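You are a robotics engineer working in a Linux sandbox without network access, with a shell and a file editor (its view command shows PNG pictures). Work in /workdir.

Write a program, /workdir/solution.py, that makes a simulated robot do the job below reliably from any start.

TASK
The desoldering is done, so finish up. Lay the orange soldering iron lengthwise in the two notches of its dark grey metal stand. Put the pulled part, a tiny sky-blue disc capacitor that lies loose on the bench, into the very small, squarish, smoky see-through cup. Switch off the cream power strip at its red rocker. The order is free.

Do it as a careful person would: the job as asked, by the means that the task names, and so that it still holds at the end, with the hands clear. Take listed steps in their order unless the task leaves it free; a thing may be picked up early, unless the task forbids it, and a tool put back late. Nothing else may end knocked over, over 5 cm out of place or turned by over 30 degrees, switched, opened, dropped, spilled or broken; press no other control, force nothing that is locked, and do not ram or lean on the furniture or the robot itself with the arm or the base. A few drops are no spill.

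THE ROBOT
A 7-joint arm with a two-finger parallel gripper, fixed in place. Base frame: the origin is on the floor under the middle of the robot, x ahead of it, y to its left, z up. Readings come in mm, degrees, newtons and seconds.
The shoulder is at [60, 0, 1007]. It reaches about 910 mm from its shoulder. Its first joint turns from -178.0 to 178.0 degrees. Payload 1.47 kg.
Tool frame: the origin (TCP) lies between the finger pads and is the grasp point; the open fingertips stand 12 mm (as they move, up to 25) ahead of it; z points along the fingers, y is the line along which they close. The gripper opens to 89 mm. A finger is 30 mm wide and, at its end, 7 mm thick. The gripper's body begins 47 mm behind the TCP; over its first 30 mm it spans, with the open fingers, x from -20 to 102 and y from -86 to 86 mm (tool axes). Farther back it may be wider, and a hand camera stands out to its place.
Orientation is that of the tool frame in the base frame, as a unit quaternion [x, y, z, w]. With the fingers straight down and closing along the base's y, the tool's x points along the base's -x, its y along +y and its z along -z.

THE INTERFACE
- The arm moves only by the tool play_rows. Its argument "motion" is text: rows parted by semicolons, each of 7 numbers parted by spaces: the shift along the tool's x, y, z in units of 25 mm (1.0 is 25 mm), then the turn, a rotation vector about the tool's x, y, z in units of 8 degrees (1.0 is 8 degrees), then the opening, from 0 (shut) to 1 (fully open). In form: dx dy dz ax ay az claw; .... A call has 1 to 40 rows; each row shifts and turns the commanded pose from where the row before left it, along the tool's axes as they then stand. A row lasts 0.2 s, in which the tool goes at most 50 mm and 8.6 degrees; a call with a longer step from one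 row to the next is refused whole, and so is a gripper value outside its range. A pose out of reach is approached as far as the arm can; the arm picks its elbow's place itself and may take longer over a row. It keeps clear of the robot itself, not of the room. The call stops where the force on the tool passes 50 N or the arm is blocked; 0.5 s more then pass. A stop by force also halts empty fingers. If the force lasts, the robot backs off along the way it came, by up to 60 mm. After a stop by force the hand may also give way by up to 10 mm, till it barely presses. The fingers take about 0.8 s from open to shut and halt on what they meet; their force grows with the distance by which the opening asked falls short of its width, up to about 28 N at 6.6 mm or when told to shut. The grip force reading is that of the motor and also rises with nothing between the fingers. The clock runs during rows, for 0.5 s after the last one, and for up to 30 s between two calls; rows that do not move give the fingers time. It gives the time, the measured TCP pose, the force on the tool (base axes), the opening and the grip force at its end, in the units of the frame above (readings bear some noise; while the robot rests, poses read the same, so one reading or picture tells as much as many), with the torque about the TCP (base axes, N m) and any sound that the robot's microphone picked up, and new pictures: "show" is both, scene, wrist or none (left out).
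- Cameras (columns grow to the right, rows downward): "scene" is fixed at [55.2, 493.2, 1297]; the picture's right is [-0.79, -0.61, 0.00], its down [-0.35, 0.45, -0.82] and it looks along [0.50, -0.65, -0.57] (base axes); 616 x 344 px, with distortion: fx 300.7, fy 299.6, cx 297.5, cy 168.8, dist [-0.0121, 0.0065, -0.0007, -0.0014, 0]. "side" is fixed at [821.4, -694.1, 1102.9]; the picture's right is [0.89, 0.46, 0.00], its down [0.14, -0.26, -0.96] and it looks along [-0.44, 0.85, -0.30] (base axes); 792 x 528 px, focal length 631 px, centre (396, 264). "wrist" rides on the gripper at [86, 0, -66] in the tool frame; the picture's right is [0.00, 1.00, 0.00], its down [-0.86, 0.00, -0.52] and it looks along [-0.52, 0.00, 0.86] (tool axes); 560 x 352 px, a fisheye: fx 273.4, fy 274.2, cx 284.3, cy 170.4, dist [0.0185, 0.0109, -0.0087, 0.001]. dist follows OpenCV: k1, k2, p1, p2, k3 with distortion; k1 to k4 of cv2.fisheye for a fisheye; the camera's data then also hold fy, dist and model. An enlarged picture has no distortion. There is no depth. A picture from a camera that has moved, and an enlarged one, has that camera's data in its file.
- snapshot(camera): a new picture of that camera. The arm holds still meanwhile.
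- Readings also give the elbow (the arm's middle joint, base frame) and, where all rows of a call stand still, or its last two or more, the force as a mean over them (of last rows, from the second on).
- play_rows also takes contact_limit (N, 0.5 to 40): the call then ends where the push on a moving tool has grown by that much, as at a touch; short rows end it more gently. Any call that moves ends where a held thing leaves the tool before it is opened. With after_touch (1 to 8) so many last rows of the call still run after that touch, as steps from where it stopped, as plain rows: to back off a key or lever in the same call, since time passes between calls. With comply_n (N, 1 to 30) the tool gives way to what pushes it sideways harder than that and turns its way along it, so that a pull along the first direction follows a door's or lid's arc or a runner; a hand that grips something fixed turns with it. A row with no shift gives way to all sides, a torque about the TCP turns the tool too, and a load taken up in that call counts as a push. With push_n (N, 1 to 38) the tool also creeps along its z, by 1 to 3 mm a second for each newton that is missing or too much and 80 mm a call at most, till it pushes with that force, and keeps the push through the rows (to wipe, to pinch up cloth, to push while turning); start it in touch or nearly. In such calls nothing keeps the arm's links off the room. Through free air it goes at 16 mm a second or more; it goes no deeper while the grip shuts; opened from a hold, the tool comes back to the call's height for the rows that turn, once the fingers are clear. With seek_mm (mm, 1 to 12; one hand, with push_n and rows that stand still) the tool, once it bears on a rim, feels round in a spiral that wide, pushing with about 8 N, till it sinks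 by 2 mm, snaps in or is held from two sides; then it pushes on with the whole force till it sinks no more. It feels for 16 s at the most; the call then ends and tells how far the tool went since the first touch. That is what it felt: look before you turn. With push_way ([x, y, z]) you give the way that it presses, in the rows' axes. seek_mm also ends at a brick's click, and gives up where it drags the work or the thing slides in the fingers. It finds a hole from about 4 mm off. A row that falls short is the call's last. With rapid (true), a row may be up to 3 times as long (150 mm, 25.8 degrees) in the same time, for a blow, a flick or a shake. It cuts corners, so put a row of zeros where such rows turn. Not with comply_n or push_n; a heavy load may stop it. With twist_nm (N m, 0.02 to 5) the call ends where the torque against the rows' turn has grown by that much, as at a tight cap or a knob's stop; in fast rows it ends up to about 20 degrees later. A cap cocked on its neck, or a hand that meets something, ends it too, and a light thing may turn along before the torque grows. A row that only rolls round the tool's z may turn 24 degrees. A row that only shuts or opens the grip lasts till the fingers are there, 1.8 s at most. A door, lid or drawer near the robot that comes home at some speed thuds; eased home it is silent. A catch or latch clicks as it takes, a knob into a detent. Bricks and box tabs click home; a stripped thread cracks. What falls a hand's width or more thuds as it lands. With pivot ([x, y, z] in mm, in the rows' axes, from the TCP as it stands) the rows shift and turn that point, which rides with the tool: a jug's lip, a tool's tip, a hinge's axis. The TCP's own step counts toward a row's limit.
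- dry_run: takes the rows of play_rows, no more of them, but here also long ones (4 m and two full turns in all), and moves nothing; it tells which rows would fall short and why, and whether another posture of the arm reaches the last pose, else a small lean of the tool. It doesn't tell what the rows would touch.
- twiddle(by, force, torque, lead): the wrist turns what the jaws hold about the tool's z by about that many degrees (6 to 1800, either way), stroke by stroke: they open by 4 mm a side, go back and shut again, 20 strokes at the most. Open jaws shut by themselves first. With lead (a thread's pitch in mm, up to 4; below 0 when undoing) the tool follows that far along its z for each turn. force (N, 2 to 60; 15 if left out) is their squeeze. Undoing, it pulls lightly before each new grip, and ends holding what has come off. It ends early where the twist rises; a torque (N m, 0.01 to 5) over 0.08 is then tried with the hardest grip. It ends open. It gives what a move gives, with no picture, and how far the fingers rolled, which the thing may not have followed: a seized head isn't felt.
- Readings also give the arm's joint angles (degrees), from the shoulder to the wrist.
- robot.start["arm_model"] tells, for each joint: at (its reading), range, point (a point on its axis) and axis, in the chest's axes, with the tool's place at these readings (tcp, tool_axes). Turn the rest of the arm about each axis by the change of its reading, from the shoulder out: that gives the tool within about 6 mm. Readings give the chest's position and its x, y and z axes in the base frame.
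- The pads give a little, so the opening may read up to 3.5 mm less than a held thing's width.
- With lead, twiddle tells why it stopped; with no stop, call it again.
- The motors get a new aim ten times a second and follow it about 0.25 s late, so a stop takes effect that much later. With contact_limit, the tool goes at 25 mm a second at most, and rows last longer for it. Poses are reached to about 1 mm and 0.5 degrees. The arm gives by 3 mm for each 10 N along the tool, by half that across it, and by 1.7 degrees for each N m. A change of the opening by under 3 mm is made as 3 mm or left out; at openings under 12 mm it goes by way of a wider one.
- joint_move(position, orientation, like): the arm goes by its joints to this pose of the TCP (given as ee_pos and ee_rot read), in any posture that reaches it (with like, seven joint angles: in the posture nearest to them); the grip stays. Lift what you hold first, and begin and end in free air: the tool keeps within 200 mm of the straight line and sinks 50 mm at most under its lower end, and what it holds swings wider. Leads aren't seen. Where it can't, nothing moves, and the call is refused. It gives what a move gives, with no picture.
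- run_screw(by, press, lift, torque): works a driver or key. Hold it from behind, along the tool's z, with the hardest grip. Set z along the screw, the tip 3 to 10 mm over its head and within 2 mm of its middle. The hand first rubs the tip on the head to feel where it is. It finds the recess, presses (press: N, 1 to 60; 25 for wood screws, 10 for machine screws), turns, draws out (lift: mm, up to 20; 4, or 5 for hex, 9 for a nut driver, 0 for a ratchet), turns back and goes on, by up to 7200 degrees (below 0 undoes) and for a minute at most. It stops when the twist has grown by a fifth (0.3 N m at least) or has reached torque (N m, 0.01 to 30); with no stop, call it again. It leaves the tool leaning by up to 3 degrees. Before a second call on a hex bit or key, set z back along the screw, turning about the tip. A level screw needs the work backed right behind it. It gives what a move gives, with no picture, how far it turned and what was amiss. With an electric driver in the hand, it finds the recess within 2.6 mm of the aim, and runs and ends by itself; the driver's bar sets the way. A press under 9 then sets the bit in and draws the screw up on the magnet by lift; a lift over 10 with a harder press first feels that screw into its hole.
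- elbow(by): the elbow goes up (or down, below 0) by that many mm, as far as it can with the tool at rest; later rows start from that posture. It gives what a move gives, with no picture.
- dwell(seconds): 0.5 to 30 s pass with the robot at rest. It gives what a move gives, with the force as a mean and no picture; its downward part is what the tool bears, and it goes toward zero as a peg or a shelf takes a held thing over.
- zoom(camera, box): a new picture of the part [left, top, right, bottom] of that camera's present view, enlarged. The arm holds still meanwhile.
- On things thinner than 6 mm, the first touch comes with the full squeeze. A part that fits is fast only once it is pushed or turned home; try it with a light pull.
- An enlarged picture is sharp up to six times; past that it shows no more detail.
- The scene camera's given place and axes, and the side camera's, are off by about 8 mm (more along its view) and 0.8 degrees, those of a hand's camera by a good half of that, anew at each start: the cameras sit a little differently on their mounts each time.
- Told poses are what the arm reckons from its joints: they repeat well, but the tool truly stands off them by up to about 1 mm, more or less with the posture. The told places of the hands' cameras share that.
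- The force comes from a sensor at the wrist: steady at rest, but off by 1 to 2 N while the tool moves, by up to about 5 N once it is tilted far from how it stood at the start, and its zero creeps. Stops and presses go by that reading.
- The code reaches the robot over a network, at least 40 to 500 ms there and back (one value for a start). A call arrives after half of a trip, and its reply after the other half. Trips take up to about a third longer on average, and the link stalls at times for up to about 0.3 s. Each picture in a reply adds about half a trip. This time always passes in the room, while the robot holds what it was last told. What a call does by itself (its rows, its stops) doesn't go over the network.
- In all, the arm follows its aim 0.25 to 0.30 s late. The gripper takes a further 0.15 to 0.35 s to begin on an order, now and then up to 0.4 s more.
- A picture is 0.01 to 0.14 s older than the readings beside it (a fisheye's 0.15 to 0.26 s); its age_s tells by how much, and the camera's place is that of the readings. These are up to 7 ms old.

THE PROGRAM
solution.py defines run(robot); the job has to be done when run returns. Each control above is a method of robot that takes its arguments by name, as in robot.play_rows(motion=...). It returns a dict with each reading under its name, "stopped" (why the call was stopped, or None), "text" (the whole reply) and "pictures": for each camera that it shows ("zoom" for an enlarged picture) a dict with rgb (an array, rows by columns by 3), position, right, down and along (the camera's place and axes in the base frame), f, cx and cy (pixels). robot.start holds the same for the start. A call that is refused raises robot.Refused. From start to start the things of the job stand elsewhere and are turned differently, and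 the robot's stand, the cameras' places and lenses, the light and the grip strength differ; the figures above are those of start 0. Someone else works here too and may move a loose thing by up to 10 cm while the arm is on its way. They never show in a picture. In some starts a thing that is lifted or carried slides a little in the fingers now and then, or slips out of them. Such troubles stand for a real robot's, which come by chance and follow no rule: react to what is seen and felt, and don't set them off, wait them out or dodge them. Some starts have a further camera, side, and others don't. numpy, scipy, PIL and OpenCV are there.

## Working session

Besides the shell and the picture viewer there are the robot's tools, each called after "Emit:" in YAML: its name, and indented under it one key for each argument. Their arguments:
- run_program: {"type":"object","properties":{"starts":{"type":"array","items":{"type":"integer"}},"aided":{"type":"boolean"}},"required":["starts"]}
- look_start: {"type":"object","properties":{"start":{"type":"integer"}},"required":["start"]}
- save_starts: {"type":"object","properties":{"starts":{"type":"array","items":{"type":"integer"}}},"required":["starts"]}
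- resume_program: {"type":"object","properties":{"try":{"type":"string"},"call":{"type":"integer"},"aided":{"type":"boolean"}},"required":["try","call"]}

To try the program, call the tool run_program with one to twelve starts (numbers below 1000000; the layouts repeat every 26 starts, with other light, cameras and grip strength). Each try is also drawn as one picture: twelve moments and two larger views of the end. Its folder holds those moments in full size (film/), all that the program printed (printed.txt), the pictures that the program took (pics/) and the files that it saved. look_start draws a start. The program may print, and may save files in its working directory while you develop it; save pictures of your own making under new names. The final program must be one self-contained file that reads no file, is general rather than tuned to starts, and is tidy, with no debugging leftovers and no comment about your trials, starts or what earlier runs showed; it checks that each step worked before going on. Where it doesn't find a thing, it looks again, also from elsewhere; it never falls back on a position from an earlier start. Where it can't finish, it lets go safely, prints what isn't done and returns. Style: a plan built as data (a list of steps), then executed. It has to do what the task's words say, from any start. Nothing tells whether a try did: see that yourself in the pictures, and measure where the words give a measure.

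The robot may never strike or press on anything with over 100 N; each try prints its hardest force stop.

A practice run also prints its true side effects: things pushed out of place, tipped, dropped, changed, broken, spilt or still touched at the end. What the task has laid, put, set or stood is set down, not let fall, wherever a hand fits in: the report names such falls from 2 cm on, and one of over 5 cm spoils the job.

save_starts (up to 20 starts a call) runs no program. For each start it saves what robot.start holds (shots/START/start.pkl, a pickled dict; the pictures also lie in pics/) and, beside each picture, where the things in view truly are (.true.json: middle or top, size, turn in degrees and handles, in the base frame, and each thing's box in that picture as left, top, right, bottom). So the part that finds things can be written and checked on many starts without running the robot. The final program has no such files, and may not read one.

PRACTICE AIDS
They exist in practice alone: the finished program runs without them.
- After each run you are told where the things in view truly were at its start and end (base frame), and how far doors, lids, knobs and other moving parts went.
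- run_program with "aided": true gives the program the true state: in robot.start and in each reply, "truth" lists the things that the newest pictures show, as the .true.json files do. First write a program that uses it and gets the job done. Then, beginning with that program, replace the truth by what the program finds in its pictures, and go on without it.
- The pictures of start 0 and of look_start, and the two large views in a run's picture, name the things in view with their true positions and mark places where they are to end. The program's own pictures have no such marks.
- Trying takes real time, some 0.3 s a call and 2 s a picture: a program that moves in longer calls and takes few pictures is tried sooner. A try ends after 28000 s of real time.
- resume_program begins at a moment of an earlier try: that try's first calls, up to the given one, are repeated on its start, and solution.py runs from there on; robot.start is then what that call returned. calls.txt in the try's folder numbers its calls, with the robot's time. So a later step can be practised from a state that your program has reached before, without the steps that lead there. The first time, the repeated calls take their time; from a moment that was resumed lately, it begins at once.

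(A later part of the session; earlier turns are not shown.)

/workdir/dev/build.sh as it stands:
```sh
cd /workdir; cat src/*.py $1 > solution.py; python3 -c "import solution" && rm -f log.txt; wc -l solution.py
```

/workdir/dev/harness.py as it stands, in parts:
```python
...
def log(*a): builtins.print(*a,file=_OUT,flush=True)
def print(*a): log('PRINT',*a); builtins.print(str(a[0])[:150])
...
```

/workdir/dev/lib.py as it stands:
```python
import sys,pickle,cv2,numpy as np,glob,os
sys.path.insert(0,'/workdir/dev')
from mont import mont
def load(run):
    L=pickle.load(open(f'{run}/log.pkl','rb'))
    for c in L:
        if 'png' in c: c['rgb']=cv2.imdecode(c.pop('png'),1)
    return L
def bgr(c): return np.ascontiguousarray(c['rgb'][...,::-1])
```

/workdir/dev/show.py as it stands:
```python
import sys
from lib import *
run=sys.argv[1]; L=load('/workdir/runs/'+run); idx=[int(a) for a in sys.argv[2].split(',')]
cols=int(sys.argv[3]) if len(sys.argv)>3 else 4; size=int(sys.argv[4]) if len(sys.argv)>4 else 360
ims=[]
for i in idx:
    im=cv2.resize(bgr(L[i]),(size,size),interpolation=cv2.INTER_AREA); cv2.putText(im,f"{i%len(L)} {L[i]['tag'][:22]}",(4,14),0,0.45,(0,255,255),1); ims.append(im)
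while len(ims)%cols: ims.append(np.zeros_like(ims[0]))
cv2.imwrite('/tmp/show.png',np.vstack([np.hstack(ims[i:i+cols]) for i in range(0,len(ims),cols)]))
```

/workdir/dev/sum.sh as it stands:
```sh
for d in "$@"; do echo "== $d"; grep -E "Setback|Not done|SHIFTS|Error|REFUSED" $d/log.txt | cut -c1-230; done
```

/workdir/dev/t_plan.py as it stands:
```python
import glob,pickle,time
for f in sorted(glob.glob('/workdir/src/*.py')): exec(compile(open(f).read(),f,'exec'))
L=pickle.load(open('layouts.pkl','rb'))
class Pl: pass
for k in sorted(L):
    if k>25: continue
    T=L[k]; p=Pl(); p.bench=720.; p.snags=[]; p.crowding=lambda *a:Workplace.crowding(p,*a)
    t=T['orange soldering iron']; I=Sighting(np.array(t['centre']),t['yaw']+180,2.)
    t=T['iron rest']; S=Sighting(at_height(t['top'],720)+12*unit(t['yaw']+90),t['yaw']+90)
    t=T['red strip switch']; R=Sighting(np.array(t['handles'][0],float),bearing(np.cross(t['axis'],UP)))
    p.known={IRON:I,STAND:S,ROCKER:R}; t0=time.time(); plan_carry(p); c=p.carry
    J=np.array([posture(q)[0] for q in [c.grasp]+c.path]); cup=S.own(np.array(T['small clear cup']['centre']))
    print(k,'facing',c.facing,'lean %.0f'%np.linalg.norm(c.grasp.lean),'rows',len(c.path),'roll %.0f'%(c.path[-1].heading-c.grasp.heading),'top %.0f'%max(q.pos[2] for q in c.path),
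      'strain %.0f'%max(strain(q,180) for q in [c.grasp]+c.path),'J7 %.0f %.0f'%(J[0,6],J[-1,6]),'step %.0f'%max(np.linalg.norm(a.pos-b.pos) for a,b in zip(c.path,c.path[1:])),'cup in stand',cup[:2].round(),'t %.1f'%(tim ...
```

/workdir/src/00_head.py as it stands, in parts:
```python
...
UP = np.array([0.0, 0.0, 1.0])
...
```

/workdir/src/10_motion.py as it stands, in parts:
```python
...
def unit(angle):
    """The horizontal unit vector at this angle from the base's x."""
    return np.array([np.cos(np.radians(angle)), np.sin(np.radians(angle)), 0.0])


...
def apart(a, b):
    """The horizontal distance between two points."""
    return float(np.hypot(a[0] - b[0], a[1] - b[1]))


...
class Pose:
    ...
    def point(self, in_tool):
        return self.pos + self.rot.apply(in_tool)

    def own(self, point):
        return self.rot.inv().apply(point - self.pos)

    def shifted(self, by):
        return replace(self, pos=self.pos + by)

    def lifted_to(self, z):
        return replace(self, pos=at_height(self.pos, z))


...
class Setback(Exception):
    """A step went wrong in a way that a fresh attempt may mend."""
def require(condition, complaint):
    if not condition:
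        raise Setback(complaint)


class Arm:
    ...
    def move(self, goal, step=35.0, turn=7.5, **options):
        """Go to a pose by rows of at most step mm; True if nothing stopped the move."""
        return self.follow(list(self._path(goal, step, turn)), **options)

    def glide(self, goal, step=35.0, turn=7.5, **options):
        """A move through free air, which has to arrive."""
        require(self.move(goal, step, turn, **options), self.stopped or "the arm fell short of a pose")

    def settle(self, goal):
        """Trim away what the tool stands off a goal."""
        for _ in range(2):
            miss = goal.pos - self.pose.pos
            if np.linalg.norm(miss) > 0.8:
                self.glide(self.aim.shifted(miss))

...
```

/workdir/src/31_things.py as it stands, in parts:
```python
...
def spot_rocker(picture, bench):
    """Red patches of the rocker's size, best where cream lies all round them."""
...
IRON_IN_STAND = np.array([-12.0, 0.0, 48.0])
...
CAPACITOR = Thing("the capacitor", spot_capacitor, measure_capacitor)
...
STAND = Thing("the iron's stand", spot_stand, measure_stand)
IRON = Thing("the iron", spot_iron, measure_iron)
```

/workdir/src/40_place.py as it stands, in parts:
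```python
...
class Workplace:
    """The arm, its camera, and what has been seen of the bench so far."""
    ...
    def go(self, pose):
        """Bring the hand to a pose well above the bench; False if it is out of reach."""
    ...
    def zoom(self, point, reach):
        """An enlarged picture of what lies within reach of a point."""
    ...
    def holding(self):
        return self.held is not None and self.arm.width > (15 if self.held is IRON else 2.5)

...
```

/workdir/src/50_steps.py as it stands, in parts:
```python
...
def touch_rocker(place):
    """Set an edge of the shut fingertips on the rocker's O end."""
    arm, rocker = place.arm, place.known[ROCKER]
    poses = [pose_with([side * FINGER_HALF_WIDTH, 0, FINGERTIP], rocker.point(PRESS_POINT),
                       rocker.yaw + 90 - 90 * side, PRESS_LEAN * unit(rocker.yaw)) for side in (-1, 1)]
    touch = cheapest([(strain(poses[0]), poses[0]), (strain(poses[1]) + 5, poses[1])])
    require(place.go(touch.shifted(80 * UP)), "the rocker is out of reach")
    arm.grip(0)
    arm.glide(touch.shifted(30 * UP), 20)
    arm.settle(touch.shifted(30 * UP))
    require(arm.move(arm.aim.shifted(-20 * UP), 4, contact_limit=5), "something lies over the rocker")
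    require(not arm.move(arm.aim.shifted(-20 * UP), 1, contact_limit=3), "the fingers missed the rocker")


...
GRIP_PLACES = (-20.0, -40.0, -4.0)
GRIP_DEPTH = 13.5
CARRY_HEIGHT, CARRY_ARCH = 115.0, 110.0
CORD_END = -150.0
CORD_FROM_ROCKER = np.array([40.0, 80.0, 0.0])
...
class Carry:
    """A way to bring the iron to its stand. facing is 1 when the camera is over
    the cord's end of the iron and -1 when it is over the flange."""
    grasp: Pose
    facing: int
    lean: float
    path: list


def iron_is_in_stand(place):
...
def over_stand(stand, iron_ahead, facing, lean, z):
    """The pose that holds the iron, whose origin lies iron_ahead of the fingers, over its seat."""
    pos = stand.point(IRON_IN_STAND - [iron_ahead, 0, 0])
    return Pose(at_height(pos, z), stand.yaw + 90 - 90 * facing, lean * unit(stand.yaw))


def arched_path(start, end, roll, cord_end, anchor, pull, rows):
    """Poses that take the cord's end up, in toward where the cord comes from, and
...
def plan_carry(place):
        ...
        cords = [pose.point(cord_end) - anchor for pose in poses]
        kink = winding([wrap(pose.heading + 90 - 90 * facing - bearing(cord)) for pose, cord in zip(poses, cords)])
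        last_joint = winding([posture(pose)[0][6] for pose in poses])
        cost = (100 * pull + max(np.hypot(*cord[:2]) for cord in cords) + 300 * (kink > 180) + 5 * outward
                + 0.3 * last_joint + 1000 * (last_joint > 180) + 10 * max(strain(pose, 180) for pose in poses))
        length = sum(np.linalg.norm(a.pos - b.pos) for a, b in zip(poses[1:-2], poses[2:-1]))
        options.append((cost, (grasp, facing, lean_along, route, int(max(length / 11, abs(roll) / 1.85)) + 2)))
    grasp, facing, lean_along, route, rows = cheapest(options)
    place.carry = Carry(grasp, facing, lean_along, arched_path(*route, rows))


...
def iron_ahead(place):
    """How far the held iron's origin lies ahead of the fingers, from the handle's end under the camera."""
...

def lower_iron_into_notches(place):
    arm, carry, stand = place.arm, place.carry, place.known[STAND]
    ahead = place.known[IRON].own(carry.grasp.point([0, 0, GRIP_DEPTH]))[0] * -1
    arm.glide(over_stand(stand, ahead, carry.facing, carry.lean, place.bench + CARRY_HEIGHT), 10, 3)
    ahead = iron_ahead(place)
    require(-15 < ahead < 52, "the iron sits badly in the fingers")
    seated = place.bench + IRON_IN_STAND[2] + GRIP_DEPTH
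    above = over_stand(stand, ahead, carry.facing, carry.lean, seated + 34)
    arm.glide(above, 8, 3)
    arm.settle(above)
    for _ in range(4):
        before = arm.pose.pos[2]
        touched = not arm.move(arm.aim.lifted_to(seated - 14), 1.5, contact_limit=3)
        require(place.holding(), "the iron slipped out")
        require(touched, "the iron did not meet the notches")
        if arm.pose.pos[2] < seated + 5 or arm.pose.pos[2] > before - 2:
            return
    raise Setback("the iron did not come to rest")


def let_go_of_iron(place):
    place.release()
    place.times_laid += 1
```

```bash
cd /workdir; python3 - <<'E'
import glob,pickle,re,numpy as np,json
for d in sorted(glob.glob('runs/0[12]*_start*')):
    try: L=pickle.load(open(d+'/log.pkl','rb'))
    except Exception: continue
    if not isinstance(L,list) or not L or 'tag' not in L[0]: continue
    s=int(d.split('start')[1])
    T0={}
    for f in glob.glob(f'shots/{s}/pics/*.true.json'):
        j=json.load(open(f)); j=j if isinstance(j,list) else j.get('things',[])
        for t in j:
            if 'centre' in t: T0[t['name']]=np.array(t['centre'])
    last=dict(T0); ev=[]
    for i,c in enumerate(L):
        for t in c.get('truth') or []:
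            if 'centre' not in t or 'cord' in t['name']: continue
            p=np.array(t['centre'])
            if t['name'] in last and np.linalg.norm(p-last[t['name']])>8:
                if not(('capacitor' in t['name'] and c['tag'] in('carry_capacitor_to_cup','centre_capacitor_over_cup','capacitor_is_in_cup')) or (t['name']=='orange soldering iron' and c['tag'] in('carry_iron_to_stand','lower_iron_into_notches','iron_is_in_stand'))):
                    ev.append((i,c['tag'][:14],t['name'].split()[-1],round(np.linalg.norm(p-last[t['name']]))))
            last[t['name']]=p
    if ev: print(d,ev)
E
cd dev; python3 t_plan.py | cut -c1-150
```

```text
runs/010_start17 [(15, 'cap_held', 'capacitor', 60), (16, 'cup_hover', 'capacitor', 107), (17, 'cup_low', 'capacitor', 53), (18, 'cup_full', 'capacitor', 17), (24, 'iron_held', 'iron', 107), (25, 'stand', 'iron', 128), (30, 'iron_held', 'iron', 106), (31, 'stand_beside', 'iron', 42), (32, 'stand_hover', 'iron', 105), (33, 'seated', 'iron', 73)]
runs/010_start18 [(15, 'cap_held', 'capacitor', 59), (16, 'cup_hover', 'capacitor', 159), (17, 'cup_low', 'capacitor', 53), (18, 'cup_full', 'capacitor', 17), (24, 'iron_held', 'iron', 107), (25, 'stand_beside', 'iron', 90), (25, 'stand_beside', 'wire', 35), (25, 'stand_beside', 'board', 34), (26, 'stand_hover', 'iron', 105), (27, 'seated', 'iron', 72), (30, 'overview', 'plate', 21), (30, 'overview', 'offcut', 30), (30, 'overview', 'offcut', 13), (30, 'overview', 'window', 14)]
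runs/010_start19 [(15, 'cap_held', 'capacitor', 60), (16, 'cup_hover', 'capacitor', 270), (17, 'cup_low', 'capacitor', 53), (18, 'cup_full', 'capacitor', 18), (24, 'iron_held', 'iron', 108), (25, 'stand_beside', 'iron', 167), (26, 'stand_hover', 'iron', 104), (27, 'seated', 'iron', 75)]
runs/010_start20 [(15, 'cap_held', 'capacitor', 60), (16, 'cup_hover', 'capacitor', 240), (17, 'cup_low', 'capacitor', 53), (18, 'cup_full', 'capacitor', 17), (24, 'iron_held', 'iron', 107), (25, 'stand_beside', 'iron', 95), (26, 'stand_hover', 'iron', 104), (26, 'stand_hover', 'control', 11), (27, 'seated', 'iron', 71)]
runs/010_start21 [(15, 'cap_held', 'capacitor', 60), (16, 'cup_hover', 'capacitor', 200), (17, 'cup_low', 'capacitor', 54), (18, 'cup_full', 'capacitor', 17), (24, 'iron_held', 'iron', 107), (25, 'stand_beside', 'iron', 252), (26, 'stand_hover', 'iron', 104), (27, 'seated', 'iron', 76), (27, 'seated', 'board', 10), (30, 'overview', 'wire', 12), (30, 'overview', 'plate', 24), (30, 'overview', 'offcut', 22)]
runs/010_start22 [(15, 'cap_held', 'capacitor', 60), (16, 'cup_hover', 'capacitor', 261), (17, 'cup_low', 'capacitor', 53), (18, 'cup_full', 'capacitor', 15), (29, 'stand', 'iron', 17), (34, 'iron_held', 'iron', 108), (35, 'stand_beside', 'iron', 205), (36, 'stand_hover', 'iron', 104), (37, 'seated', 'iron', 76)]
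runs/010_start23 [(15, 'cap_held', 'capacitor', 60), (16, 'cup_hover', 'capacitor', 247), (17, 'cup_low', 'capacitor', 53), (18, 'cup_full', 'capacitor', 17), (24, 'iron_held', 'iron', 107), (25, 'stand_beside', 'iron', 95), (26, 'stand_hover', 'iron', 105), (27, 'seated', 'iron', 73)]
runs/010_start24 [(15, 'cap_held', 'capacitor', 60), (16, 'cup_hover', 'capacitor', 232), (17, 'cup_low', 'capacitor', 53), (18, 'cup_full', 'capacitor', 16), (24, 'iron_held', 'iron', 107), (25, 'stand_beside', 'iron', 445), (26, 'stand_hover', 'iron', 104), (27, 'seated', 'iron', 75)]
runs/010_start25 [(15, 'cap_held', 'capacitor', 60), (16, 'cup_hover', 'capacitor', 69), (17, 'cup_low', 'capacitor', 52), (18, 'cup_full', 'capacitor', 17), (24, 'stand', 'iron', 11), (29, 'iron_held', 'iron', 107), (30, 'stand_beside', 'iron', 54), (31, 'stand_hover', 'iron', 105), (32, 'seated', 'iron', 74)]
runs/010_start26 [(15, 'cap_held', 'capacitor', 60), (16, 'cup_hover', 'capacitor', 262), (17, 'cup_low', 'capacitor', 53), (18, 'cup_full', 'capacitor', 19), (24, 'iron_held', 'iron', 108), (25, 'stand_beside', 'iron', 248), (26, 'stand_hover', 'iron', 104), (27, 'seated', 'iron', 71)]
runs/010_start29 [(15, 'cap_held', 'capacitor', 60), (16, 'cup_hover', 'capacitor', 112), (17, 'cup_low', 'capacitor', 52), (18, 'cup_full', 'capacitor', 17)]
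runs/010_start31 [(15, 'cap_held', 'capacitor', 59), (16, 'cup_hover', 'capacitor', 259), (17, 'cup_low', 'capacitor', 53), (18, 'cup_full', 'capacitor', 16), (24, 'iron_held', 'iron', 107), (25, 'stand_beside', 'iron', 47), (26, 'stand_hover', 'iron', 105), (27, 'seated', 'iron', 76), (28, 'done', 'iron', 22), (30, 'overview', 'board', 47), (30, 'overview', 'wire', 47), (30, 'overview', 'plate', 33), (30, 'overview', 'offcut', 38), (30, 'overview', 'window', 18), (30, 'overview', 'offcut', 20)]
runs/013_start16 [(4, 'iron_held', 'iron', 96), (5, 'stand_hover', 'iron', 163), (6, 'stand_low', 'iron', 30), (7, 'done', 'iron', 35), (8, 'overview', 'board', 14), (8, 'overview', 'wire', 13)]
runs/013_start18 [(4, 'iron_held', 'iron', 96), (5, 'stand_hover', 'iron', 184), (6, 'stand_low', 'iron', 29), (7, 'done', 'iron', 36), (8, 'overview', 'board', 14), (8, 'overview', 'wire', 13), (8, 'overview', 'plate', 56), (8, 'overview', 'offcut', 69)]
runs/013_start20 [(4, 'iron_held', 'iron', 97), (5, 'stand_hover', 'iron', 190), (6, 'stand_low', 'iron', 29), (7, 'done', 'iron', 35)]
runs/013_start21 [(4, 'iron_held', 'iron', 95), (5, 'stand_hover', 'iron', 228), (6, 'stand_low', 'iron', 28), (7, 'done', 'iron', 37), (8, 'overview', 'plate', 17), (8, 'overview', 'offcut', 16)]
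runs/013_start31 [(4, 'iron_held', 'iron', 97), (5, 'stand_hover', 'iron', 135), (6, 'stand_low', 'iron', 29), (7, 'done', 'iron', 35)]
runs/013_start8 [(4, 'iron_held', 'iron', 96), (5, 'stand_hover', 'iron', 111), (5, 'stand_hover', 'board', 16), (5, 'stand_hover', 'wire', 15), (6, 'stand_low', 'iron', 29), (7, 'done', 'iron', 34), (8, 'overview', 'window', 16), (8, 'overview', 'offcut', 18), (8, 'overview', 'offcut', 14)]
runs/014_start16 [(4, 'iron_held', 'iron', 272), (4, 'iron_held', 'board', 9), (5, 'stand_hover', 'iron', 164), (6, 'stand_low', 'iron', 204), (7, 'done', 'iron', 36), (8, 'overview', 'board', 11), (8, 'overview', 'wire', 17), (8, 'overview', 'plate', 10), (8, 'overview', 'offcut', 12), (8, 'overview', 'offcut', 9), (8, 'overview', 'window', 9)]
runs/014_start18 [(4, 'iron_held', 'iron', 271), (5, 'stand_hover', 'iron', 184), (6, 'stand_low', 'iron', 204), (7, 'done', 'iron', 37), (8, 'overview', 'board', 59), (8, 'overview', 'wire', 59), (8, 'overview', 'plate', 12), (8, 'overview', 'offcut', 16), (8, 'overview', 'window', 26), (8, 'overview', 'offcut', 24), (8, 'overview', 'offcut', 15)]
runs/014_start21 [(4, 'iron_held', 'iron', 271), (5, 'stand_hover', 'iron', 227), (6, 'stand_low', 'iron', 204), (7, 'done', 'iron', 35)]
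runs/014_start31 [(4, 'iron_held', 'iron', 270), (5, 'stand_hover', 'iron', 136), (6, 'stand_low', 'iron', 203), (7, 'done', 'iron', 33)]
runs/014_start8 [(4, 'iron_held', 'iron', 271), (4, 'iron_held', 'board', 11), (5, 'stand_hover', 'iron', 112), (6, 'stand_low', 'iron', 205), (6, 'stand_low', 'wire', 8), (7, 'done', 'iron', 35), (8, 'overview', 'plate', 63), (8, 'overview', 'offcut', 59), (8, 'overview', 'window', 12), (8, 'overview', 'offcut', 13), (8, 'overview', 'offcut', 11)]
runs/015_start10 [(4, 'iron_held', 'iron', 81), (5, 'stand_hover', 'iron', 151), (6, 'stand_low', 'iron', 14), (7, 'done', 'iron', 38)]
runs/015_start18 [(4, 'iron_held', 'iron', 81), (5, 'stand_hover', 'iron', 185), (6, 'stand_low', 'iron', 14), (7, 'done', 'iron', 35), (8, 'overview', 'board', 19), (8, 'overview', 'wire', 17), (8, 'overview', 'plate', 56), (8, 'overview', 'offcut', 44), (8, 'overview', 'offcut', 11), (8, 'overview', 'window', 13), (8, 'overview', 'offcut', 11)]
runs/015_start34 [(4, 'iron_held', 'iron', 83), (5, 'stand_hover', 'iron', 114), (5, 'stand_hover', 'plug', 8), (5, 'stand_hover', 'board', 24), (6, 'stand_low', 'iron', 14), (7, 'done', 'iron', 36), (8, 'overview', 'wire', 12), (8, 'overview', 'offcut', 24), (8, 'overview', 'window', 27), (8, 'overview', 'offcut', 28)]
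runs/015_start44 [(4, 'iron_held', 'iron', 81), (5, 'stand_hover', 'iron', 184), (6, 'stand_low', 'iron', 14), (7, 'done', 'iron', 36), (8, 'overview', 'board', 17), (8, 'overview', 'wire', 15), (8, 'overview', 'plate', 15), (8, 'overview', 'offcut', 13), (8, 'overview', 'offcut', 11), (8, 'overview', 'window', 11), (8, 'overview', 'offcut', 10)]
runs/015_start8 [(4, 'iron_held', 'iron', 82), (5, 'stand_hover', 'iron', 112), (5, 'stand_hover', 'plug', 9), (5, 'stand_hover', 'board', 24), (5, 'stand_hover', 'wire', 11), (6, 'stand_low', 'iron', 14), (7, 'done', 'iron', 36), (8, 'overview', 'offcut', 24), (8, 'overview', 'window', 27), (8, 'overview', 'offcut', 28)]
runs/016_start18 [(4, 'iron_held', 'iron', 81), (5, 'stand_hover', 'iron', 181), (6, 'stand_low', 'iron', 15), (7, 'done', 'iron', 36)]
runs/016_start34 [(4, 'iron_held', 'iron', 82), (5, 'stand_hover', 'iron', 120), (6, 'stand_low', 'iron', 14), (7, 'done', 'iron', 34)]
runs/016_start44 [(4, 'iron_held', 'iron', 82), (5, 'stand_hover', 'iron', 185), (6, 'stand_low', 'iron', 14), (7, 'done', 'iron', 35)]
runs/016_start8 [(4, 'iron_held', 'iron', 82), (5, 'stand_hover', 'iron', 111), (6, 'stand_low', 'iron', 14), (7, 'done', 'iron', 35)]
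runs/017_start18 [(4, 'iron_held', 'iron', 81), (5, 'stand_hover', 'iron', 186), (6, 'stand_low', 'iron', 14), (7, 'done', 'iron', 35), (8, 'overview', 'plate', 81), (8, 'overview', 'offcut', 69)]
runs/017_start31 [(6, 'iron_held', 'iron', 81), (7, 'stand_hover', 'iron', 129), (8, 'stand_low', 'iron', 15), (9, 'done', 'iron', 31), (10, 'overview', 'board', 15), (10, 'overview', 'wire', 16)]
runs/017_start44 [(4, 'iron_held', 'iron', 82), (5, 'stand_hover', 'iron', 184), (6, 'stand_low', 'iron', 14), (7, 'done', 'iron', 37), (8, 'overview', 'plate', 82), (8, 'overview', 'offcut', 72)]
runs/017_start8 [(4, 'iron_held', 'iron', 81), (5, 'stand_hover', 'iron', 109), (6, 'stand_low', 'iron', 14), (7, 'done', 'iron', 35), (8, 'overview', 'window', 12), (8, 'overview', 'offcut', 12)]
runs/018_start18 [(4, 'iron_held', 'iron', 81), (5, 'stand_hover', 'iron', 182), (6, 'stand_low', 'iron', 14), (7, 'opening', 'iron', 36)]
runs/018_start34 [(4, 'iron', 'iron', 11), (6, 'iron_held', 'iron', 71), (7, 'stand_hover', 'iron', 103), (8, 'stand_low', 'iron', 15), (9, 'opening', 'iron', 22)]
runs/018_start8 [(4, 'iron_held', 'iron', 82), (5, 'stand_hover', 'iron', 110), (6, 'stand_low', 'iron', 15), (7, 'opening', 'iron', 34)]
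runs/020_start3 [(52, 'strip_is_off', 'window', 8)]
runs/020_start5 [(43, 'lower_iron_int', 'board', 15), (51, 'lower_iron_int', 'board', 12), (58, 'carry_iron_to_', 'wire', 25), (68, 'strip_is_off', 'offcut', 9)]
runs/020_start6 [(42, 'carry_iron_to_', 'plug', 9)]
runs/021_start16 [(52, 'strip_is_off', 'board', 21), (52, 'strip_is_off', 'wire', 19)]
runs/023_start14 [(0, '', 'capacitor', 94)]
runs/024_start17 [(39, 'lower_iron_int', 'board', 14), (39, 'lower_iron_int', 'wire', 13)]
runs/024_start20 [(39, 'lower_iron_int', 'control', 12)]
0 facing -1 lean 0 rows 25 roll 12 top 863 strain 0 J7 -57 -86 step 14 cup in stand [-372.  -50.] t 0.9
1 facing -1 lean 0 rows 12 roll 18 top 868 strain 0 J7 -54 -62 step 12 cup in stand [-384.   77.] t 0.9
2 facing 1 lean 0 rows 81 roll -147 top 963 strain 8 J7 4 155 step 21 cup in stand [-576. -124.] t 0.9
3 facing 1 lean 0 rows 89 roll 162 top 968 strain 0 J7 124 -37 step 9 cup in stand [307. 241.] t 0.9
4 facing -1 lean 0 rows 32 roll 57 top 900 strain 0 J7 49 -25 step 29 cup in stand [-353. -196.] t 0.8
5 facing 1 lean 0 rows 83 roll 150 top 968 strain 0 J7 118 -25 step 12 cup in stand [537. 265.] t 0.9
6 facing -1 lean 0 rows 56 roll 100 top 935 strain 0 J7 45 -85 step 21 cup in stand [-180.   19.] t 0.9
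7 facing -1 lean 0 rows 60 roll -109 top 942 strain 0 J7 41 129 step 23 cup in stand [143. 223.] t 0.9
8 facing 1 lean 0 rows 104 roll -190 top 968 strain 0 J7 -52 130 step 10 cup in stand [-230.  -96.] t 1.0
9 facing -1 lean 0 rows 59 roll -107 top 940 strain 0 J7 -131 -52 step 20 cup in stand [ -56. -237.] t 1.0
10 facing 1 lean 0 rows 70 roll -127 top 957 strain 0 J7 -134 -33 step 24 cup in stand [291. 159.] t 1.0
11 facing -1 lean 0 rows 31 roll -23 top 872 strain 1 J7 -29 -23 step 15 cup in stand [-315. -319.] t 0.9
12 facing 1 lean 0 rows 109 roll -199 top 968 strain 0 J7 -105 106 step 13 cup in stand [-506.  372.] t 1.0
13 facing -1 lean 0 rows 46 roll -83 top 921 strain 0 J7 -53 37 step 25 cup in stand [  68. -389.] t 0.9
14 facing -1 lean 0 rows 20 roll -28 top 876 strain 0 J7 -56 -35 step 21 cup in stand [-197.  -94.] t 0.9
15 facing -1 lean 0 rows 38 roll 67 top 865 strain 0 J7 -47 -106 step 7 cup in stand [-157.  364.] t 0.9
16 facing 1 lean 0 rows 12 roll -11 top 863 strain 0 J7 -56 -35 step 14 cup in stand [543. -83.] t 0.9
17 facing 1 lean 0 rows 8 roll 1 top 860 strain 0 J7 -48 -52 step 9 cup in stand [288. 168.] t 0.9
18 facing 1 lean 0 rows 117 roll -214 top 964 strain 0 J7 -54 167 step 22 cup in stand [-367. -363.] t 1.0
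19 facing 1 lean 0 rows 77 roll 139 top 967 strain 0 J7 135 18 step 13 cup in stand [324. 508.] t 1.0
20 facing -1 lean 0 rows 14 roll -23 top 871 strain 0 J7 -52 -20 step 18 cup in stand [-560. -313.] t 0.9
21 facing -1 lean 0 rows 39 roll 70 top 910 strain 0 J7 44 -52 step 17 cup in stand [-361. -221.] t 0.9
22 facing -1 lean 0 rows 37 roll 65 top 906 strain 0 J7 40 -53 step 19 cup in stand [-228.   30.] t 0.9
23 facing -1 lean 0 rows 29 roll 51 top 894 strain 0 J7 -58 -104 step 8 cup in stand [-177.  257.] t 0.9
24 facing 1 lean 0 rows 41 roll -15 top 866 strain 0 J7 -39 -61 step 17 cup in stand [170.  13.] t 1.0
25 facing -1 lean 0 rows 5 roll 3 top 860 strain 0 J7 -51 -57 step 9 cup in stand [-423. -265.] t 0.9
```

```bash
cd /workdir; awk '/STEP lower_iron/{c++} c>=1' runs/024_start21/log.txt | grep -E "pic|STEP" | head -12; cd dev; python3 - <<'E'
import pickle,numpy as np
L=pickle.load(open('/workdir/runs/024_start21/log.pkl','rb'))
for i,c in enumerate(L[36:50],36):
    print(i,c['tag'],[(t['centre'],t['yaw'],t.get('tilt')) for t in c['truth'] if t['name'] in('orange soldering iron',)])
E
```

```text
STEP lower_iron_into_notches
  pic 42
STEP let_go_of_iron
STEP iron_is_in_stand
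  pic 43
LOCATED the iron's stand [137.2 408.3 720.8] yaw 119.2 rise 0.0 score 0.77 pics 1 ERR [ 0.2 -0.3  0.8] 0.2 0.0
  pic 44
  pic 45
STEP iron_is_in_stand
  pic 46
LOCATED the iron's stand [137.1 408.  720.8] yaw 119.2 rise 0.0 score 0.77 pics 1 ERR [-0.  -0.1  0.8] 0.2 0.0
  pic 47
36 iron_is_in_stand [([32.0, 598.0, 738.0], -130.0, 9)]
37 iron_is_in_stand [([32.0, 598.0, 738.0], -130.0, 9)]
38 iron_is_in_stand [([32.0, 598.0, 738.0], -130.0, 9)]
39 iron_is_in_stand [([32.0, 598.0, 738.0], -130.0, 9)]
40 reach_over_iron [([32.0, 598.0, 738.0], -130.0, 9)]
41 carry_iron_to_stand [([217.0, 443.0, 846.0], -60.0, 8)]
42 lower_iron_into_notches [([144.0, 400.0, 822.0], -60.0, 8)]
43 iron_is_in_stand [([144.0, 401.0, 771.0], -60.0, 9)]
44 iron_is_in_stand [([144.0, 401.0, 771.0], -60.0, 9)]
45 iron_is_in_stand [([144.0, 401.0, 771.0], -60.0, 9)]
46 iron_is_in_stand [([144.0, 401.0, 771.0], -60.0, 9)]
47 iron_is_in_stand [([144.0, 401.0, 771.0], -60.0, 9)]
48 iron_is_in_stand [([144.0, 401.0, 771.0], -60.0, 9)]
49 iron_is_in_stand [([144.0, 401.0, 771.0], -60.0, 9)]
```

```bash
cd /workdir/dev; python3 show.py 024_start21 38,42,43,45 2 600
```

```text
(no output)
```

View /tmp/show.png

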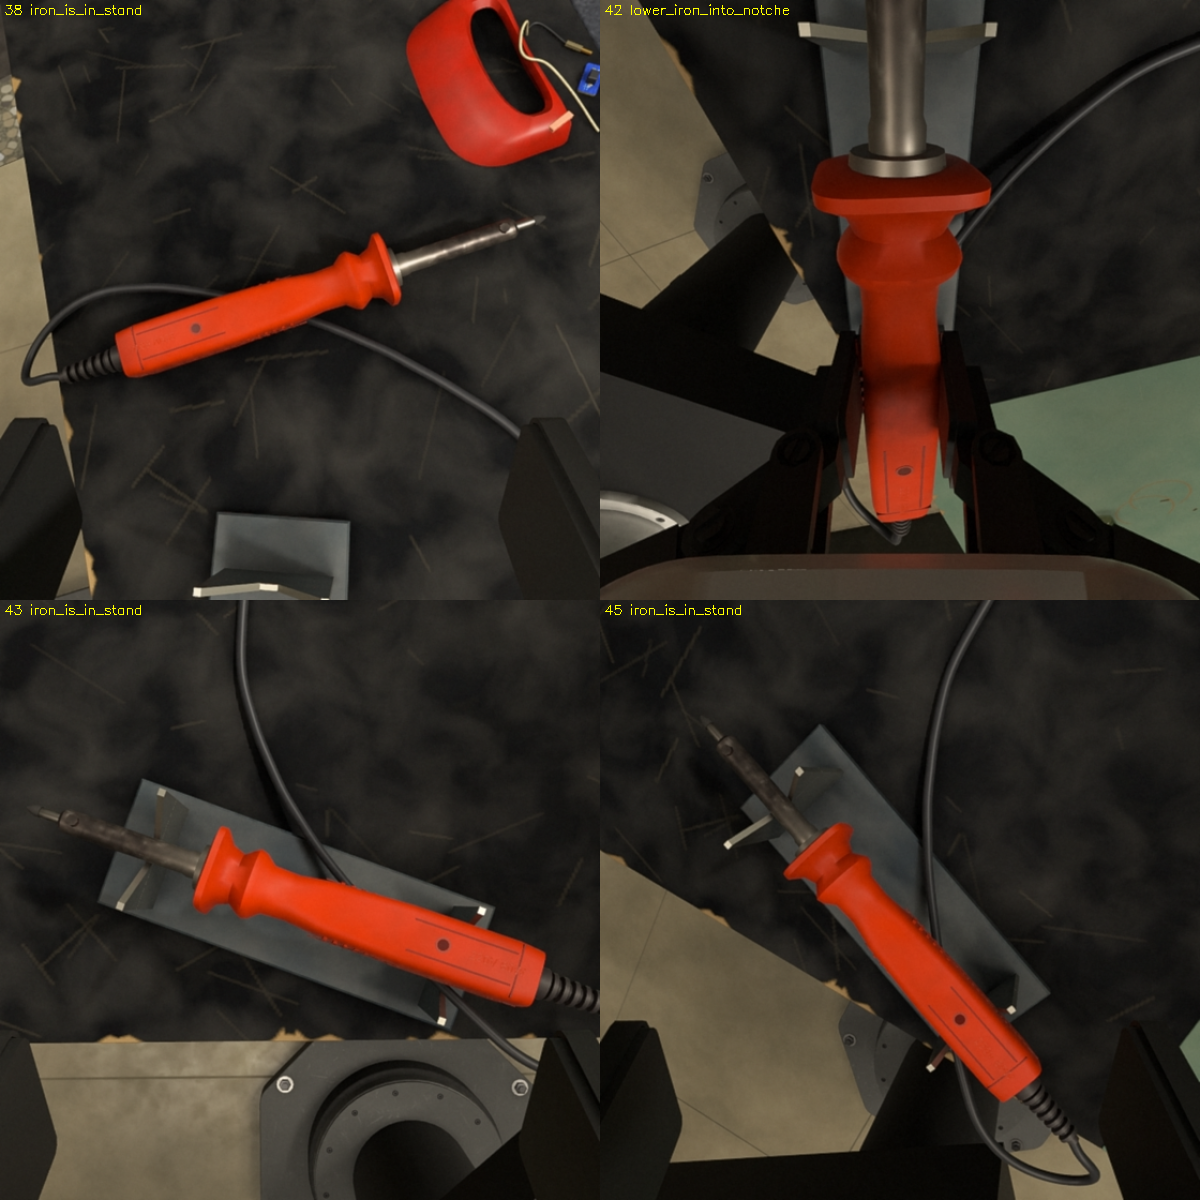

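```bash
cd /workdir; python3 - <<'E'
import glob,re
for d in sorted(glob.glob('runs/019_*')+glob.glob('runs/02[0-4]_*')):
    try: T=open(d+'/log.txt').read()
    except: continue
    m=re.findall(r"LOCATED the iron's stand \[\s*\S+\s+\S+\s+([\d.]+)",T)
    if not m: continue
    b=float(m[0]); out=[]
    for blk in re.findall(r"STEP lower_iron_into_notches\n(.*?)(?:STEP|PRINT)",T,re.S):
        zs=[round(float(z)-b-61.5,1) for z in re.findall(r"\[\S+, \S+, (\S+)\] F .*stopped in row",blk)]
        out.append(zs)
    s=re.search(r"iron (\[.*?\]) \S+ tilt (\d+)",T)
    print(d[5:],b,out,s and s.groups(), re.findall(r"LOCATED the iron \[.*?rise (\S+)",T))
E
```

```text
019_start0 720.4 [[3.5]] ('[-0.   0.3  0. ]', '2') ['2.0', '-0.0', '0.0']
020_start1 719.5 [[1.3]] ('[-0.4  0.6  0. ]', '3') ['2.0', '1.3', '1.7']
020_start2 721.6 [] ('[-237.6  -14.1  -32. ]', '3') ['2.2', '2.2', '2.7', '2.1', '2.7', '2.7', '2.2', '2.5', '2.5', '2.5', '2.3', '2.1', '2.2']
020_start3 720.5 [[1.5]] ('[ 3.  -0.9  3. ]', '25') ['2.1', '1.1', '1.6']
020_start4 720.0 [[2.2]] ('[ 1.2 -0.6  0. ]', '1') ['0.9', '0.7', '0.8']
020_start5 719.3 [[5.2, 5.1], [3.5], [5.2, 5.1]] ('[1.2 0.7 1. ]', '23') ['1.8', '2.4', '1.7', '0.5', '0.5']
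020_start6 719.3 [[1.0]] ('[ 1.6 -0.7  0. ]', '12') ['1.7', '0.1', '0.1']
020_start7 719.3 [[-0.6]] ('[-0.2 -0.1  0. ]', '12') ['-0.6', '-0.2', '0.7']
020_start8 718.2 [[3.9]] ('[0.6 0.8 0. ]', '90') ['1.7', '0.2', '0.4']
021_start1 720.5 [[-0.3]] ('[-0.4  0.6  0. ]', '4') ['1.8', '0.7', '0.5']
021_start10 720.9 [[-0.4]] ('[-0.1 -0.1  0. ]', '12') ['0.3', '0.6', '0.3']
021_start11 719.6 [[-2.6]] ('[ 2.2  1.2 -0. ]', '2') ['2.8', '0.6', '1.0']
021_start12 719.5 [[1.1]] ('[-0.2 -1.1  0. ]', '9') ['1.8', '-0.2', '0.1']
021_start13 723.1 [[-0.4]] ('[-0.  -0.4 -0. ]', '4') ['1.8', '0.4', '0.5']
021_start14 719.7 [[1.3]] ('[2.6 0.7 0. ]', '1') ['2.1', '0.6', '0.3']
021_start15 717.9 [[4.6]] ('[ 1.2 -0.   0. ]', '1') ['1.7', '1.8', '0.4', '0.4']
021_start16 719.4 [[1.8]] ('[ 0.8 -0.4  0. ]', '3') ['2.1', '0.5', '0.4']
021_start2 719.7 [[3.1]] ('[ 1.   0.4 -0. ]', '3') ['1.9', '0.3', '0.7']
021_start9 719.8 [[1.2]] ('[0.6 0.6 0. ]', '4') ['2.2', '0.5', '0.6']
023_start14 719.7 [[5.9, 5.9]] ('[1.7 0.2 0. ]', '3') ['2.2', '0.7', '0.5']
024_start14 721.0 [[0.9]] ('[1.7 0.2 0. ]', '1') ['2.2', '2.2', '0.6', '0.5']
024_start17 720.9 [[0.5]] ('[-0.2 -0.1  0. ]', '2') ['2.1', '0.3', '0.5']
024_start18 721.1 [[1.6]] ('[-0.   0.6  1. ]', '17') ['1.9', '0.2', '0.4']
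024_start19 720.8 [[0.4]] ('[ 1.2 -1.1  0. ]', '13') ['1.9', '0.1', '0.2']
024_start20 720.3 [[1.3]] ('[ 1.2  0.3 -0. ]', '4') ['2.0', '0.5', '0.4']
024_start21 720.8 [[9.8, 4.9]] ('[ 2.5 -2.7  3. ]', '9') ['2.4']
024_start22 720.1 [[0.2]] ('[0.3 0.2 0. ]', '3') ['1.4', '0.5', '0.5']
024_start23 720.9 [[1.1]] ('[ 2.1 -0.   0. ]', '1') ['2.1', '0.6', '0.6']
024_start24 720.1 [[1.5]] ('[-0.6  0.5  0. ]', '4') ['1.4', '0.3', '0.4']
024_start25 721.1 [[-0.3]] ('[ 2.   0.7 -0. ]', '3') ['1.9', '0.6', '0.7']
```

```bash
cd /workdir; python3 - <<'E'
def sub(f,a,b):
    s=open(f).read(); assert s.count(a)==1,(f,a,s.count(a)); open(f,'w').write(s.replace(a,b))
f='src/50_steps.py'
sub(f,"""    require(place.go(touch.shifted(80 * UP)), "the rocker is out of reach")
""","""    require(place.go(touch.shifted(80 * UP)), "the rocker is out of reach")
    seen = [apart(red.pos, rocker.pos) for red in spot_rocker(place.zoom(rocker.pos, 130), place.bench) if red.score > 0.5]
    require(min(seen, default=0) < 6, "the strip is not where it was")
""")
sub(f,"""    lean: float
    path: list
""","""    lean: float
    beside: np.ndarray
    path: list
""")
sub(f,"Carry(grasp, facing, lean_along, arched_path(*route, rows))","Carry(grasp, facing, lean_along, beside, arched_path(*route, rows))")
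s=open(f).read()
i=s.index("def lower_iron_into_notches"); j=s.index("def let_go_of_iron")
s=s[:i]+'''def lower_until_touch(place):
    """Lower the iron over its seat until it touches; gives how far above the seat that is."""
    arm, carry, stand = place.arm, place.carry, place.known[STAND]
    ahead = -place.known[IRON].own(carry.grasp.point([0, 0, GRIP_DEPTH]))[0]
    arm.glide(over_stand(stand, ahead, carry.facing, carry.lean, place.bench + CARRY_HEIGHT), 10, 3)
    ahead = iron_ahead(place)
    require(-15 < ahead < 52, "the iron sits badly in the fingers")
    above = over_stand(stand, ahead, carry.facing, carry.lean, place.bench + SEATED + 34)
    arm.glide(above, 8, 3)
    arm.settle(above)
    return feel_for_notches(place)


def feel_for_notches(place):
    touched = not place.arm.move(place.arm.aim.lifted_to(place.bench + SEATED - 14), 1.5, contact_limit=3)
    require(place.holding(), "the iron slipped out")
    require(touched, "the iron did not meet the notches")
    return place.arm.pose.pos[2] - place.bench - SEATED


def draw_cord_off_stand(place):
    """Lift the cord out of the notch, and take it back behind the stand's rear plate."""
    arm = place.arm
    behind = arm.aim.shifted(place.carry.beside - 90 * unit(place.known[STAND].yaw))
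    for pose in (arm.aim.lifted_to(place.bench + 210), behind.lifted_to(place.bench + 210),
                 behind.lifted_to(place.bench + CARRY_HEIGHT)):
        arm.move(pose, 12)
        require(place.holding(), "the iron slipped out")


def lower_iron_into_notches(place):
    """A touch well above the seat means that the cord lies in a notch."""
    height = lower_until_touch(place)
    if height > 7.5:
        draw_cord_off_stand(place)
        height = lower_until_touch(place)
    for _ in range(4):
        if height < 5:
            return
        height, before = feel_for_notches(place), height
        if height > before - 2:
            return
    raise Setback("the iron did not come to rest")


'''+s[j:]
s=s.replace("GRIP_DEPTH = 13.5\n","GRIP_DEPTH = 13.5\nSEATED = IRON_IN_STAND[2] + GRIP_DEPTH\n")
open(f,'w').write(s)
E
sed -i 's/s.bench=719.7; s.mount=np.array(\[[^]]*\]);/s.bench=720.8; s.mount=np.array([2.03, -0.29, -7.56, -0.0, 0.09, -0.09]);/; s/^RESUME=.*/RESUME=[510,207,720]/' dev/harness.py; sh dev/build.sh dev/harness.py; sed -n 168,176p runs/024_start21/log.txt | cut -c1-120; sed -n 160,175p runs/024_start21/calls.txt | cut -c1-100
```

```text
1469 solution.py
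  163 joint 1 278.1 [389.8, 586.5, 890.9] F [1.1, 0.8, -0.1] w 88.8 J [63, 29, 0, 101, -41, 28, 34] 
  164 play_ 1 279.2 [391.1, 586.2, 871.4] F [1.0, 0.5, 0.1] w 88.8 J [65, 31, -2, 101, -44, 26, 37] 
  pic 34
LOCATED the strip's rocker [438.8 594.4 755.8] yaw 49.8 rise 12.7 score 0.00 pics 2 ERR [ 0.2 -1.   0.8] 0.4 12.0
CHECK strip_is_off True
STEP iron_is_in_stand
  167 play_ 1 284.9 [390.5, 585.6, 889.4] F [0.7, 1.3, -0.2] w 88.8 J [64, 29, 0, 101, -42, 28, 35] 
  168 joint 1 287.3 [113.1, 378.3, 970.0] F [1.2, 0.6, 0.0] w 88.8 J [86, -33, 3, 156, -31, 37, 62] 
  pic 35
160 272.9 s dwell
161 273.3 s zoom
162 275.1 s play_rows
163 278.1 s joint_move
164 279.2 s play_rows
165 280.7 s dwell
166 281.0 s zoom
167 284.9 s play_rows
168 287.3 s joint_move
169 288.8 s dwell
170 289.2 s zoom
171 290.9 s play_rows
172 292.4 s dwell
173 292.8 s zoom
174 298.0 s joint_move
175 299.6 s dwell
```

Emit:
resume_program:
  try: "024_start21"
  call: 168
  aided: true

```text
start 21: the program ran to its end; ended at 526 s after 131 calls; force stops 0; side effects: none; picture: runs/025_start21/film.png
truly, at the start (base frame, mm): orange soldering iron middle [32.0, 598.0, 738.0], turned -130.0 degrees; iron rest top [144.0, 399.0, 752.0], turned 30.0 degrees; sky blue disc capacitor middle [498.0, 405.0, 722.0], turned -40.0 degrees; small clear cup middle [510.0, 207.0, 730.0], turned -141.0 degrees; red strip switch middle [440.0, 597.0, 751.0], turned to 12.0 degrees (shut -12.0, open 12.0); soldering iron rest middle [138.0, 410.0, 753.0], turned 30.0 degrees
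truly, at the end (base frame, mm): orange soldering iron middle [144.0, 400.0, 768.0], turned -61.0 degrees; iron rest top [144.0, 399.0, 752.0], turned 30.0 degrees; sky blue disc capacitor middle [511.0, 208.0, 726.0], turned -71.0 degrees; small clear cup middle [510.0, 207.0, 730.0], turned -141.0 degrees; red strip switch middle [439.0, 596.0, 751.0], turned to -12.0 degrees (shut -12.0, open 12.0); soldering iron cord middle [311.0, 556.0, 736.0]; black remote control middle [335.0, 554.0, 729.0], turned 42.0 degrees; soldering iron rest middle [138.0, 409.0, 753.0], turned 30.0 degrees; black iron plug middle [411.0, 628.0, 743.0], turned -40.0 degrees; cut-off white plug middle [262.0, 653.0, 727.0], turned -68.0 degrees
truly, parts that move: red strip switch turns from -12 (shut) to 12 (open) degrees: 12 at the start, -12 to 12 on the way, -12 at the end; multimeter dial turns from 0 (shut) to 180 (open) degrees: 0 at the start, 0 to 0 on the way, 0 at the end; solder sucker release button slides from 0 (shut) to 3 (open) mm: -0 at the start, -0 to -0 on the way, -0 at the end; solder sucker plunger slides from 0 (shut) to 36 (open) mm: -0 at the start, -0 to -0 on the way, -0 at the end
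The capacitor is in the cup, the strip is off and the iron lies in its stand.
```

```bash
cd /workdir; awk '/STEP carry_iron/{c++} c>=1' runs/025_start21/log.txt | cut -c1-200 | head -40; sh dev/sum.sh runs/025_*; cd dev; python3 - <<'E'
import pickle
L=pickle.load(open('/workdir/runs/025_start21/log.pkl','rb'))
print([(i,c['tag'][:12]) for i,c in enumerate(L)][-16:])
E
```

```text
STEP carry_iron_to_stand
  58 play_ 39 401.0 [228.5, 424.3, 860.5] F [0.2, 0.0, -1.1] w 28.8 J [62, 6, 7, 129, -1, 45, -51] 
  pic 16
STEP lower_iron_into_notches
  61 play_ 10 406.6 [154.8, 382.0, 835.3] F [0.6, 0.2, -1.1] w 28.8 J [65, -2, 11, 143, 1, 38, -45] 
  pic 17
AHEAD 19.8 [ 21.    0.6 -13.2]
  64 play_ 3 410.1 [155.4, 382.4, 815.8] F [0.1, 0.1, -0.6] w 28.8 J [65, 1, 11, 144, 0, 35, -44] 
  65 play_ 1 411.2 [153.7, 382.0, 817.1] F [0.3, 0.2, -0.8] w 28.8 J [65, 1, 11, 144, 0, 35, -44] 
  66 play_ 1 412.4 [154.6, 382.8, 815.8] F [0.1, 0.3, -0.9] w 28.8 J [65, 1, 11, 144, 0, 35, -44] 
  67 play_ 32 417.2 [155.2, 383.1, 789.9] F [1.3, 1.1, -0.3] w 28.8 J [64, 5, 11, 144, -2, 30, -43] ['stopped in row 20: the force on the tool changed by as much as was asked; the commanded po']
  68 play_ 12 420.6 [154.7, 382.4, 930.4] F [0.4, 0.3, -1.2] w 28.8 J [64, -12, 12, 136, 3, 56, -47] 
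  69 play_ 11 423.7 [272.6, 346.6, 930.6] F [0.3, 0.7, -1.1] w 28.8 J [56, -10, 3, 134, 1, 56, -62] 
  70 play_ 8 426.1 [272.5, 347.1, 835.6] F [0.1, 0.4, -1.2] w 28.8 J [55, 0, 4, 140, 0, 39, -62] 
  71 play_ 13 429.7 [153.0, 381.1, 834.8] F [0.5, 0.1, -0.9] w 28.8 J [63, -2, 14, 144, 1, 38, -45] 
  pic 18
AHEAD 20.3 [ 20.9   0.  -13.4]
  74 play_ 3 433.2 [153.5, 381.8, 815.8] F [0.3, 0.1, -1.0] w 28.8 J [63, 1, 14, 144, 0, 35, -44] 
  75 play_ 1 434.4 [154.9, 381.2, 817.0] F [0.3, -0.3, -1.1] w 28.8 J [62, 1, 14, 144, 0, 35, -44] 
  76 play_ 1 435.5 [154.3, 382.8, 815.9] F [0.5, -0.1, -0.9] w 28.8 J [62, 1, 14, 144, 0, 35, -44] 
  77 play_ 32 441.3 [154.1, 382.0, 782.8] F [-0.4, -0.5, 0.2] w 28.5 J [62, 6, 13, 145, -3, 29, -42] ['stopped in row 24: the force on the tool changed by as much as was asked; the commanded po']
STEP let_go_of_iron
  78 play_ 1 442.8 [154.7, 382.7, 782.7] F [0.3, -0.3, 0.3] w 31.2 J [62, 7, 13, 145, -3, 29, -42] 
  79 play_ 1 444.4 [154.7, 382.6, 782.7] F [0.5, -0.3, 0.1] w 34.4 J [62, 7, 13, 145, -3, 29, -42] 
  80 play_ 1 446.0 [154.7, 382.6, 782.7] F [0.4, -0.2, 0.4] w 37.1 J [62, 7, 13, 145, -3, 29, -42] 
  81 play_ 1 447.6 [154.7, 382.6, 782.7] F [0.3, -0.3, 0.4] w 40.3 J [62, 7, 13, 145, -3, 29, -42] 
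  82 play_ 1 449.2 [154.7, 382.6, 782.7] F [0.1, -0.5, 0.1] w 50.4 J [62, 7, 13, 145, -3, 29, -42] 
  83 play_ 3 450.6 [154.3, 382.7, 812.6] F [0.5, 0.2, 0.6] w 50.4 J [62, 2, 14, 144, -1, 34, -44] 
  84 play_ 2 451.9 [154.2, 381.8, 855.5] F [0.4, 0.3, 0.3] w 50.4 J [62, -5, 14, 142, 2, 42, -46] 
  85 play_ 1 453.6 [154.1, 382.2, 855.9] F [0.2, 0.0, 0.6] w 88.8 J [62, -5, 14, 142, 2, 42, -45] 
STEP iron_is_in_stand
  86 play_ 6 455.7 [151.4, 372.0, 959.9] F [0.8, 0.7, 0.3] w 88.8 J [69, -32, 0, 156, 35, 36, -65] 
  pic 19
LOCATED the iron's stand [137.8 409.6 720.8] yaw 119.4 rise 0.0 score 0.79 pics 1 ERR [ 0.6 -0.1  0.8] -0.6 0.0
  89 play_ 3 459.9 [175.4, 347.7, 970.3] F [0.9, 0.6, 0.5] w 88.8 J [68, -32, -9, 152, 31, 47, -80] 
  pic 20
  92 joint 1 464.7 [192.6, 398.9, 953.2] F [0.6, 0.4, 0.8] w 88.8 J [63, -19, 2, 144, 26, 41, -28] 
  pic 21
  95 joint 1 469.4 [116.6, 351.9, 952.4] F [0.9, 0.3, 0.0] w 88.8 J [72, -34, 0, 156, 28, 44, -104] 
  pic 22
== runs/025_start21
SHIFTS [('plate', 5, 5)] cap [ 1.  1. -4.] iron [ 1.2 -0.7  0. ] -1.0 tilt 3 cuptilt 0 sw -12.0 pics 32 calls 130 t 524.8 cpu 16
[(16, 'carry_iron_t'), (17, 'lower_iron_i'), (18, 'lower_iron_i'), (19, 'iron_is_in_s'), (20, 'iron_is_in_s'), (21, 'iron_is_in_s'), (22, 'iron_is_in_s'), (23, 'capacitor_is'), (24, 'capacitor_is'), (25, 'strip_is_off'), (26, 'strip_is_off'), (27, 'iron_is_in_s'), (28, 'iron_is_in_s'), (29, 'iron_is_in_s'), (30, 'overview'), (31, 'overview')]
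```

```bash
cd /workdir/dev; python3 show.py 025_start21 18,21,31 3 420
```

```text
(no output)
```

View /tmp/show.png

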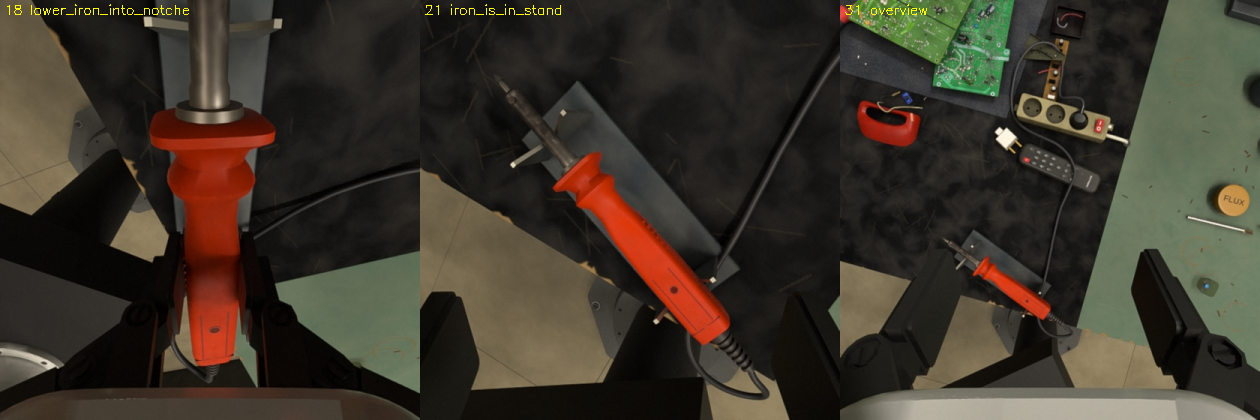

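```bash
cd /workdir; sed -i 's/if height > 7.5:/if height > 6.5:/' src/50_steps.py; cat > dev/stale.py <<'E'

_loc2=Workplace.locate; _N={}
def _stale(s,thing):
    f=_loc2(s,thing); _N[thing]=_N.get(thing,0)+1
    if _N[thing]==(2 if thing is CAPACITOR else 1):
        rng=np.random.default_rng(int(abs(f.pos[0])*10)); d=unit(rng.uniform(0,360))*rng.uniform(15,100)
        f=s.known[thing]=replace(f,pos=f.pos+d,yaw=f.yaw+rng.uniform(-20,20)); log('STALE',thing.name,d)
    return f
Workplace.locate=_stale
E
cat dev/harness.py dev/stale.py > dev/h2.py; sh dev/build.sh dev/h2.py
```

```text
1478 solution.py
```

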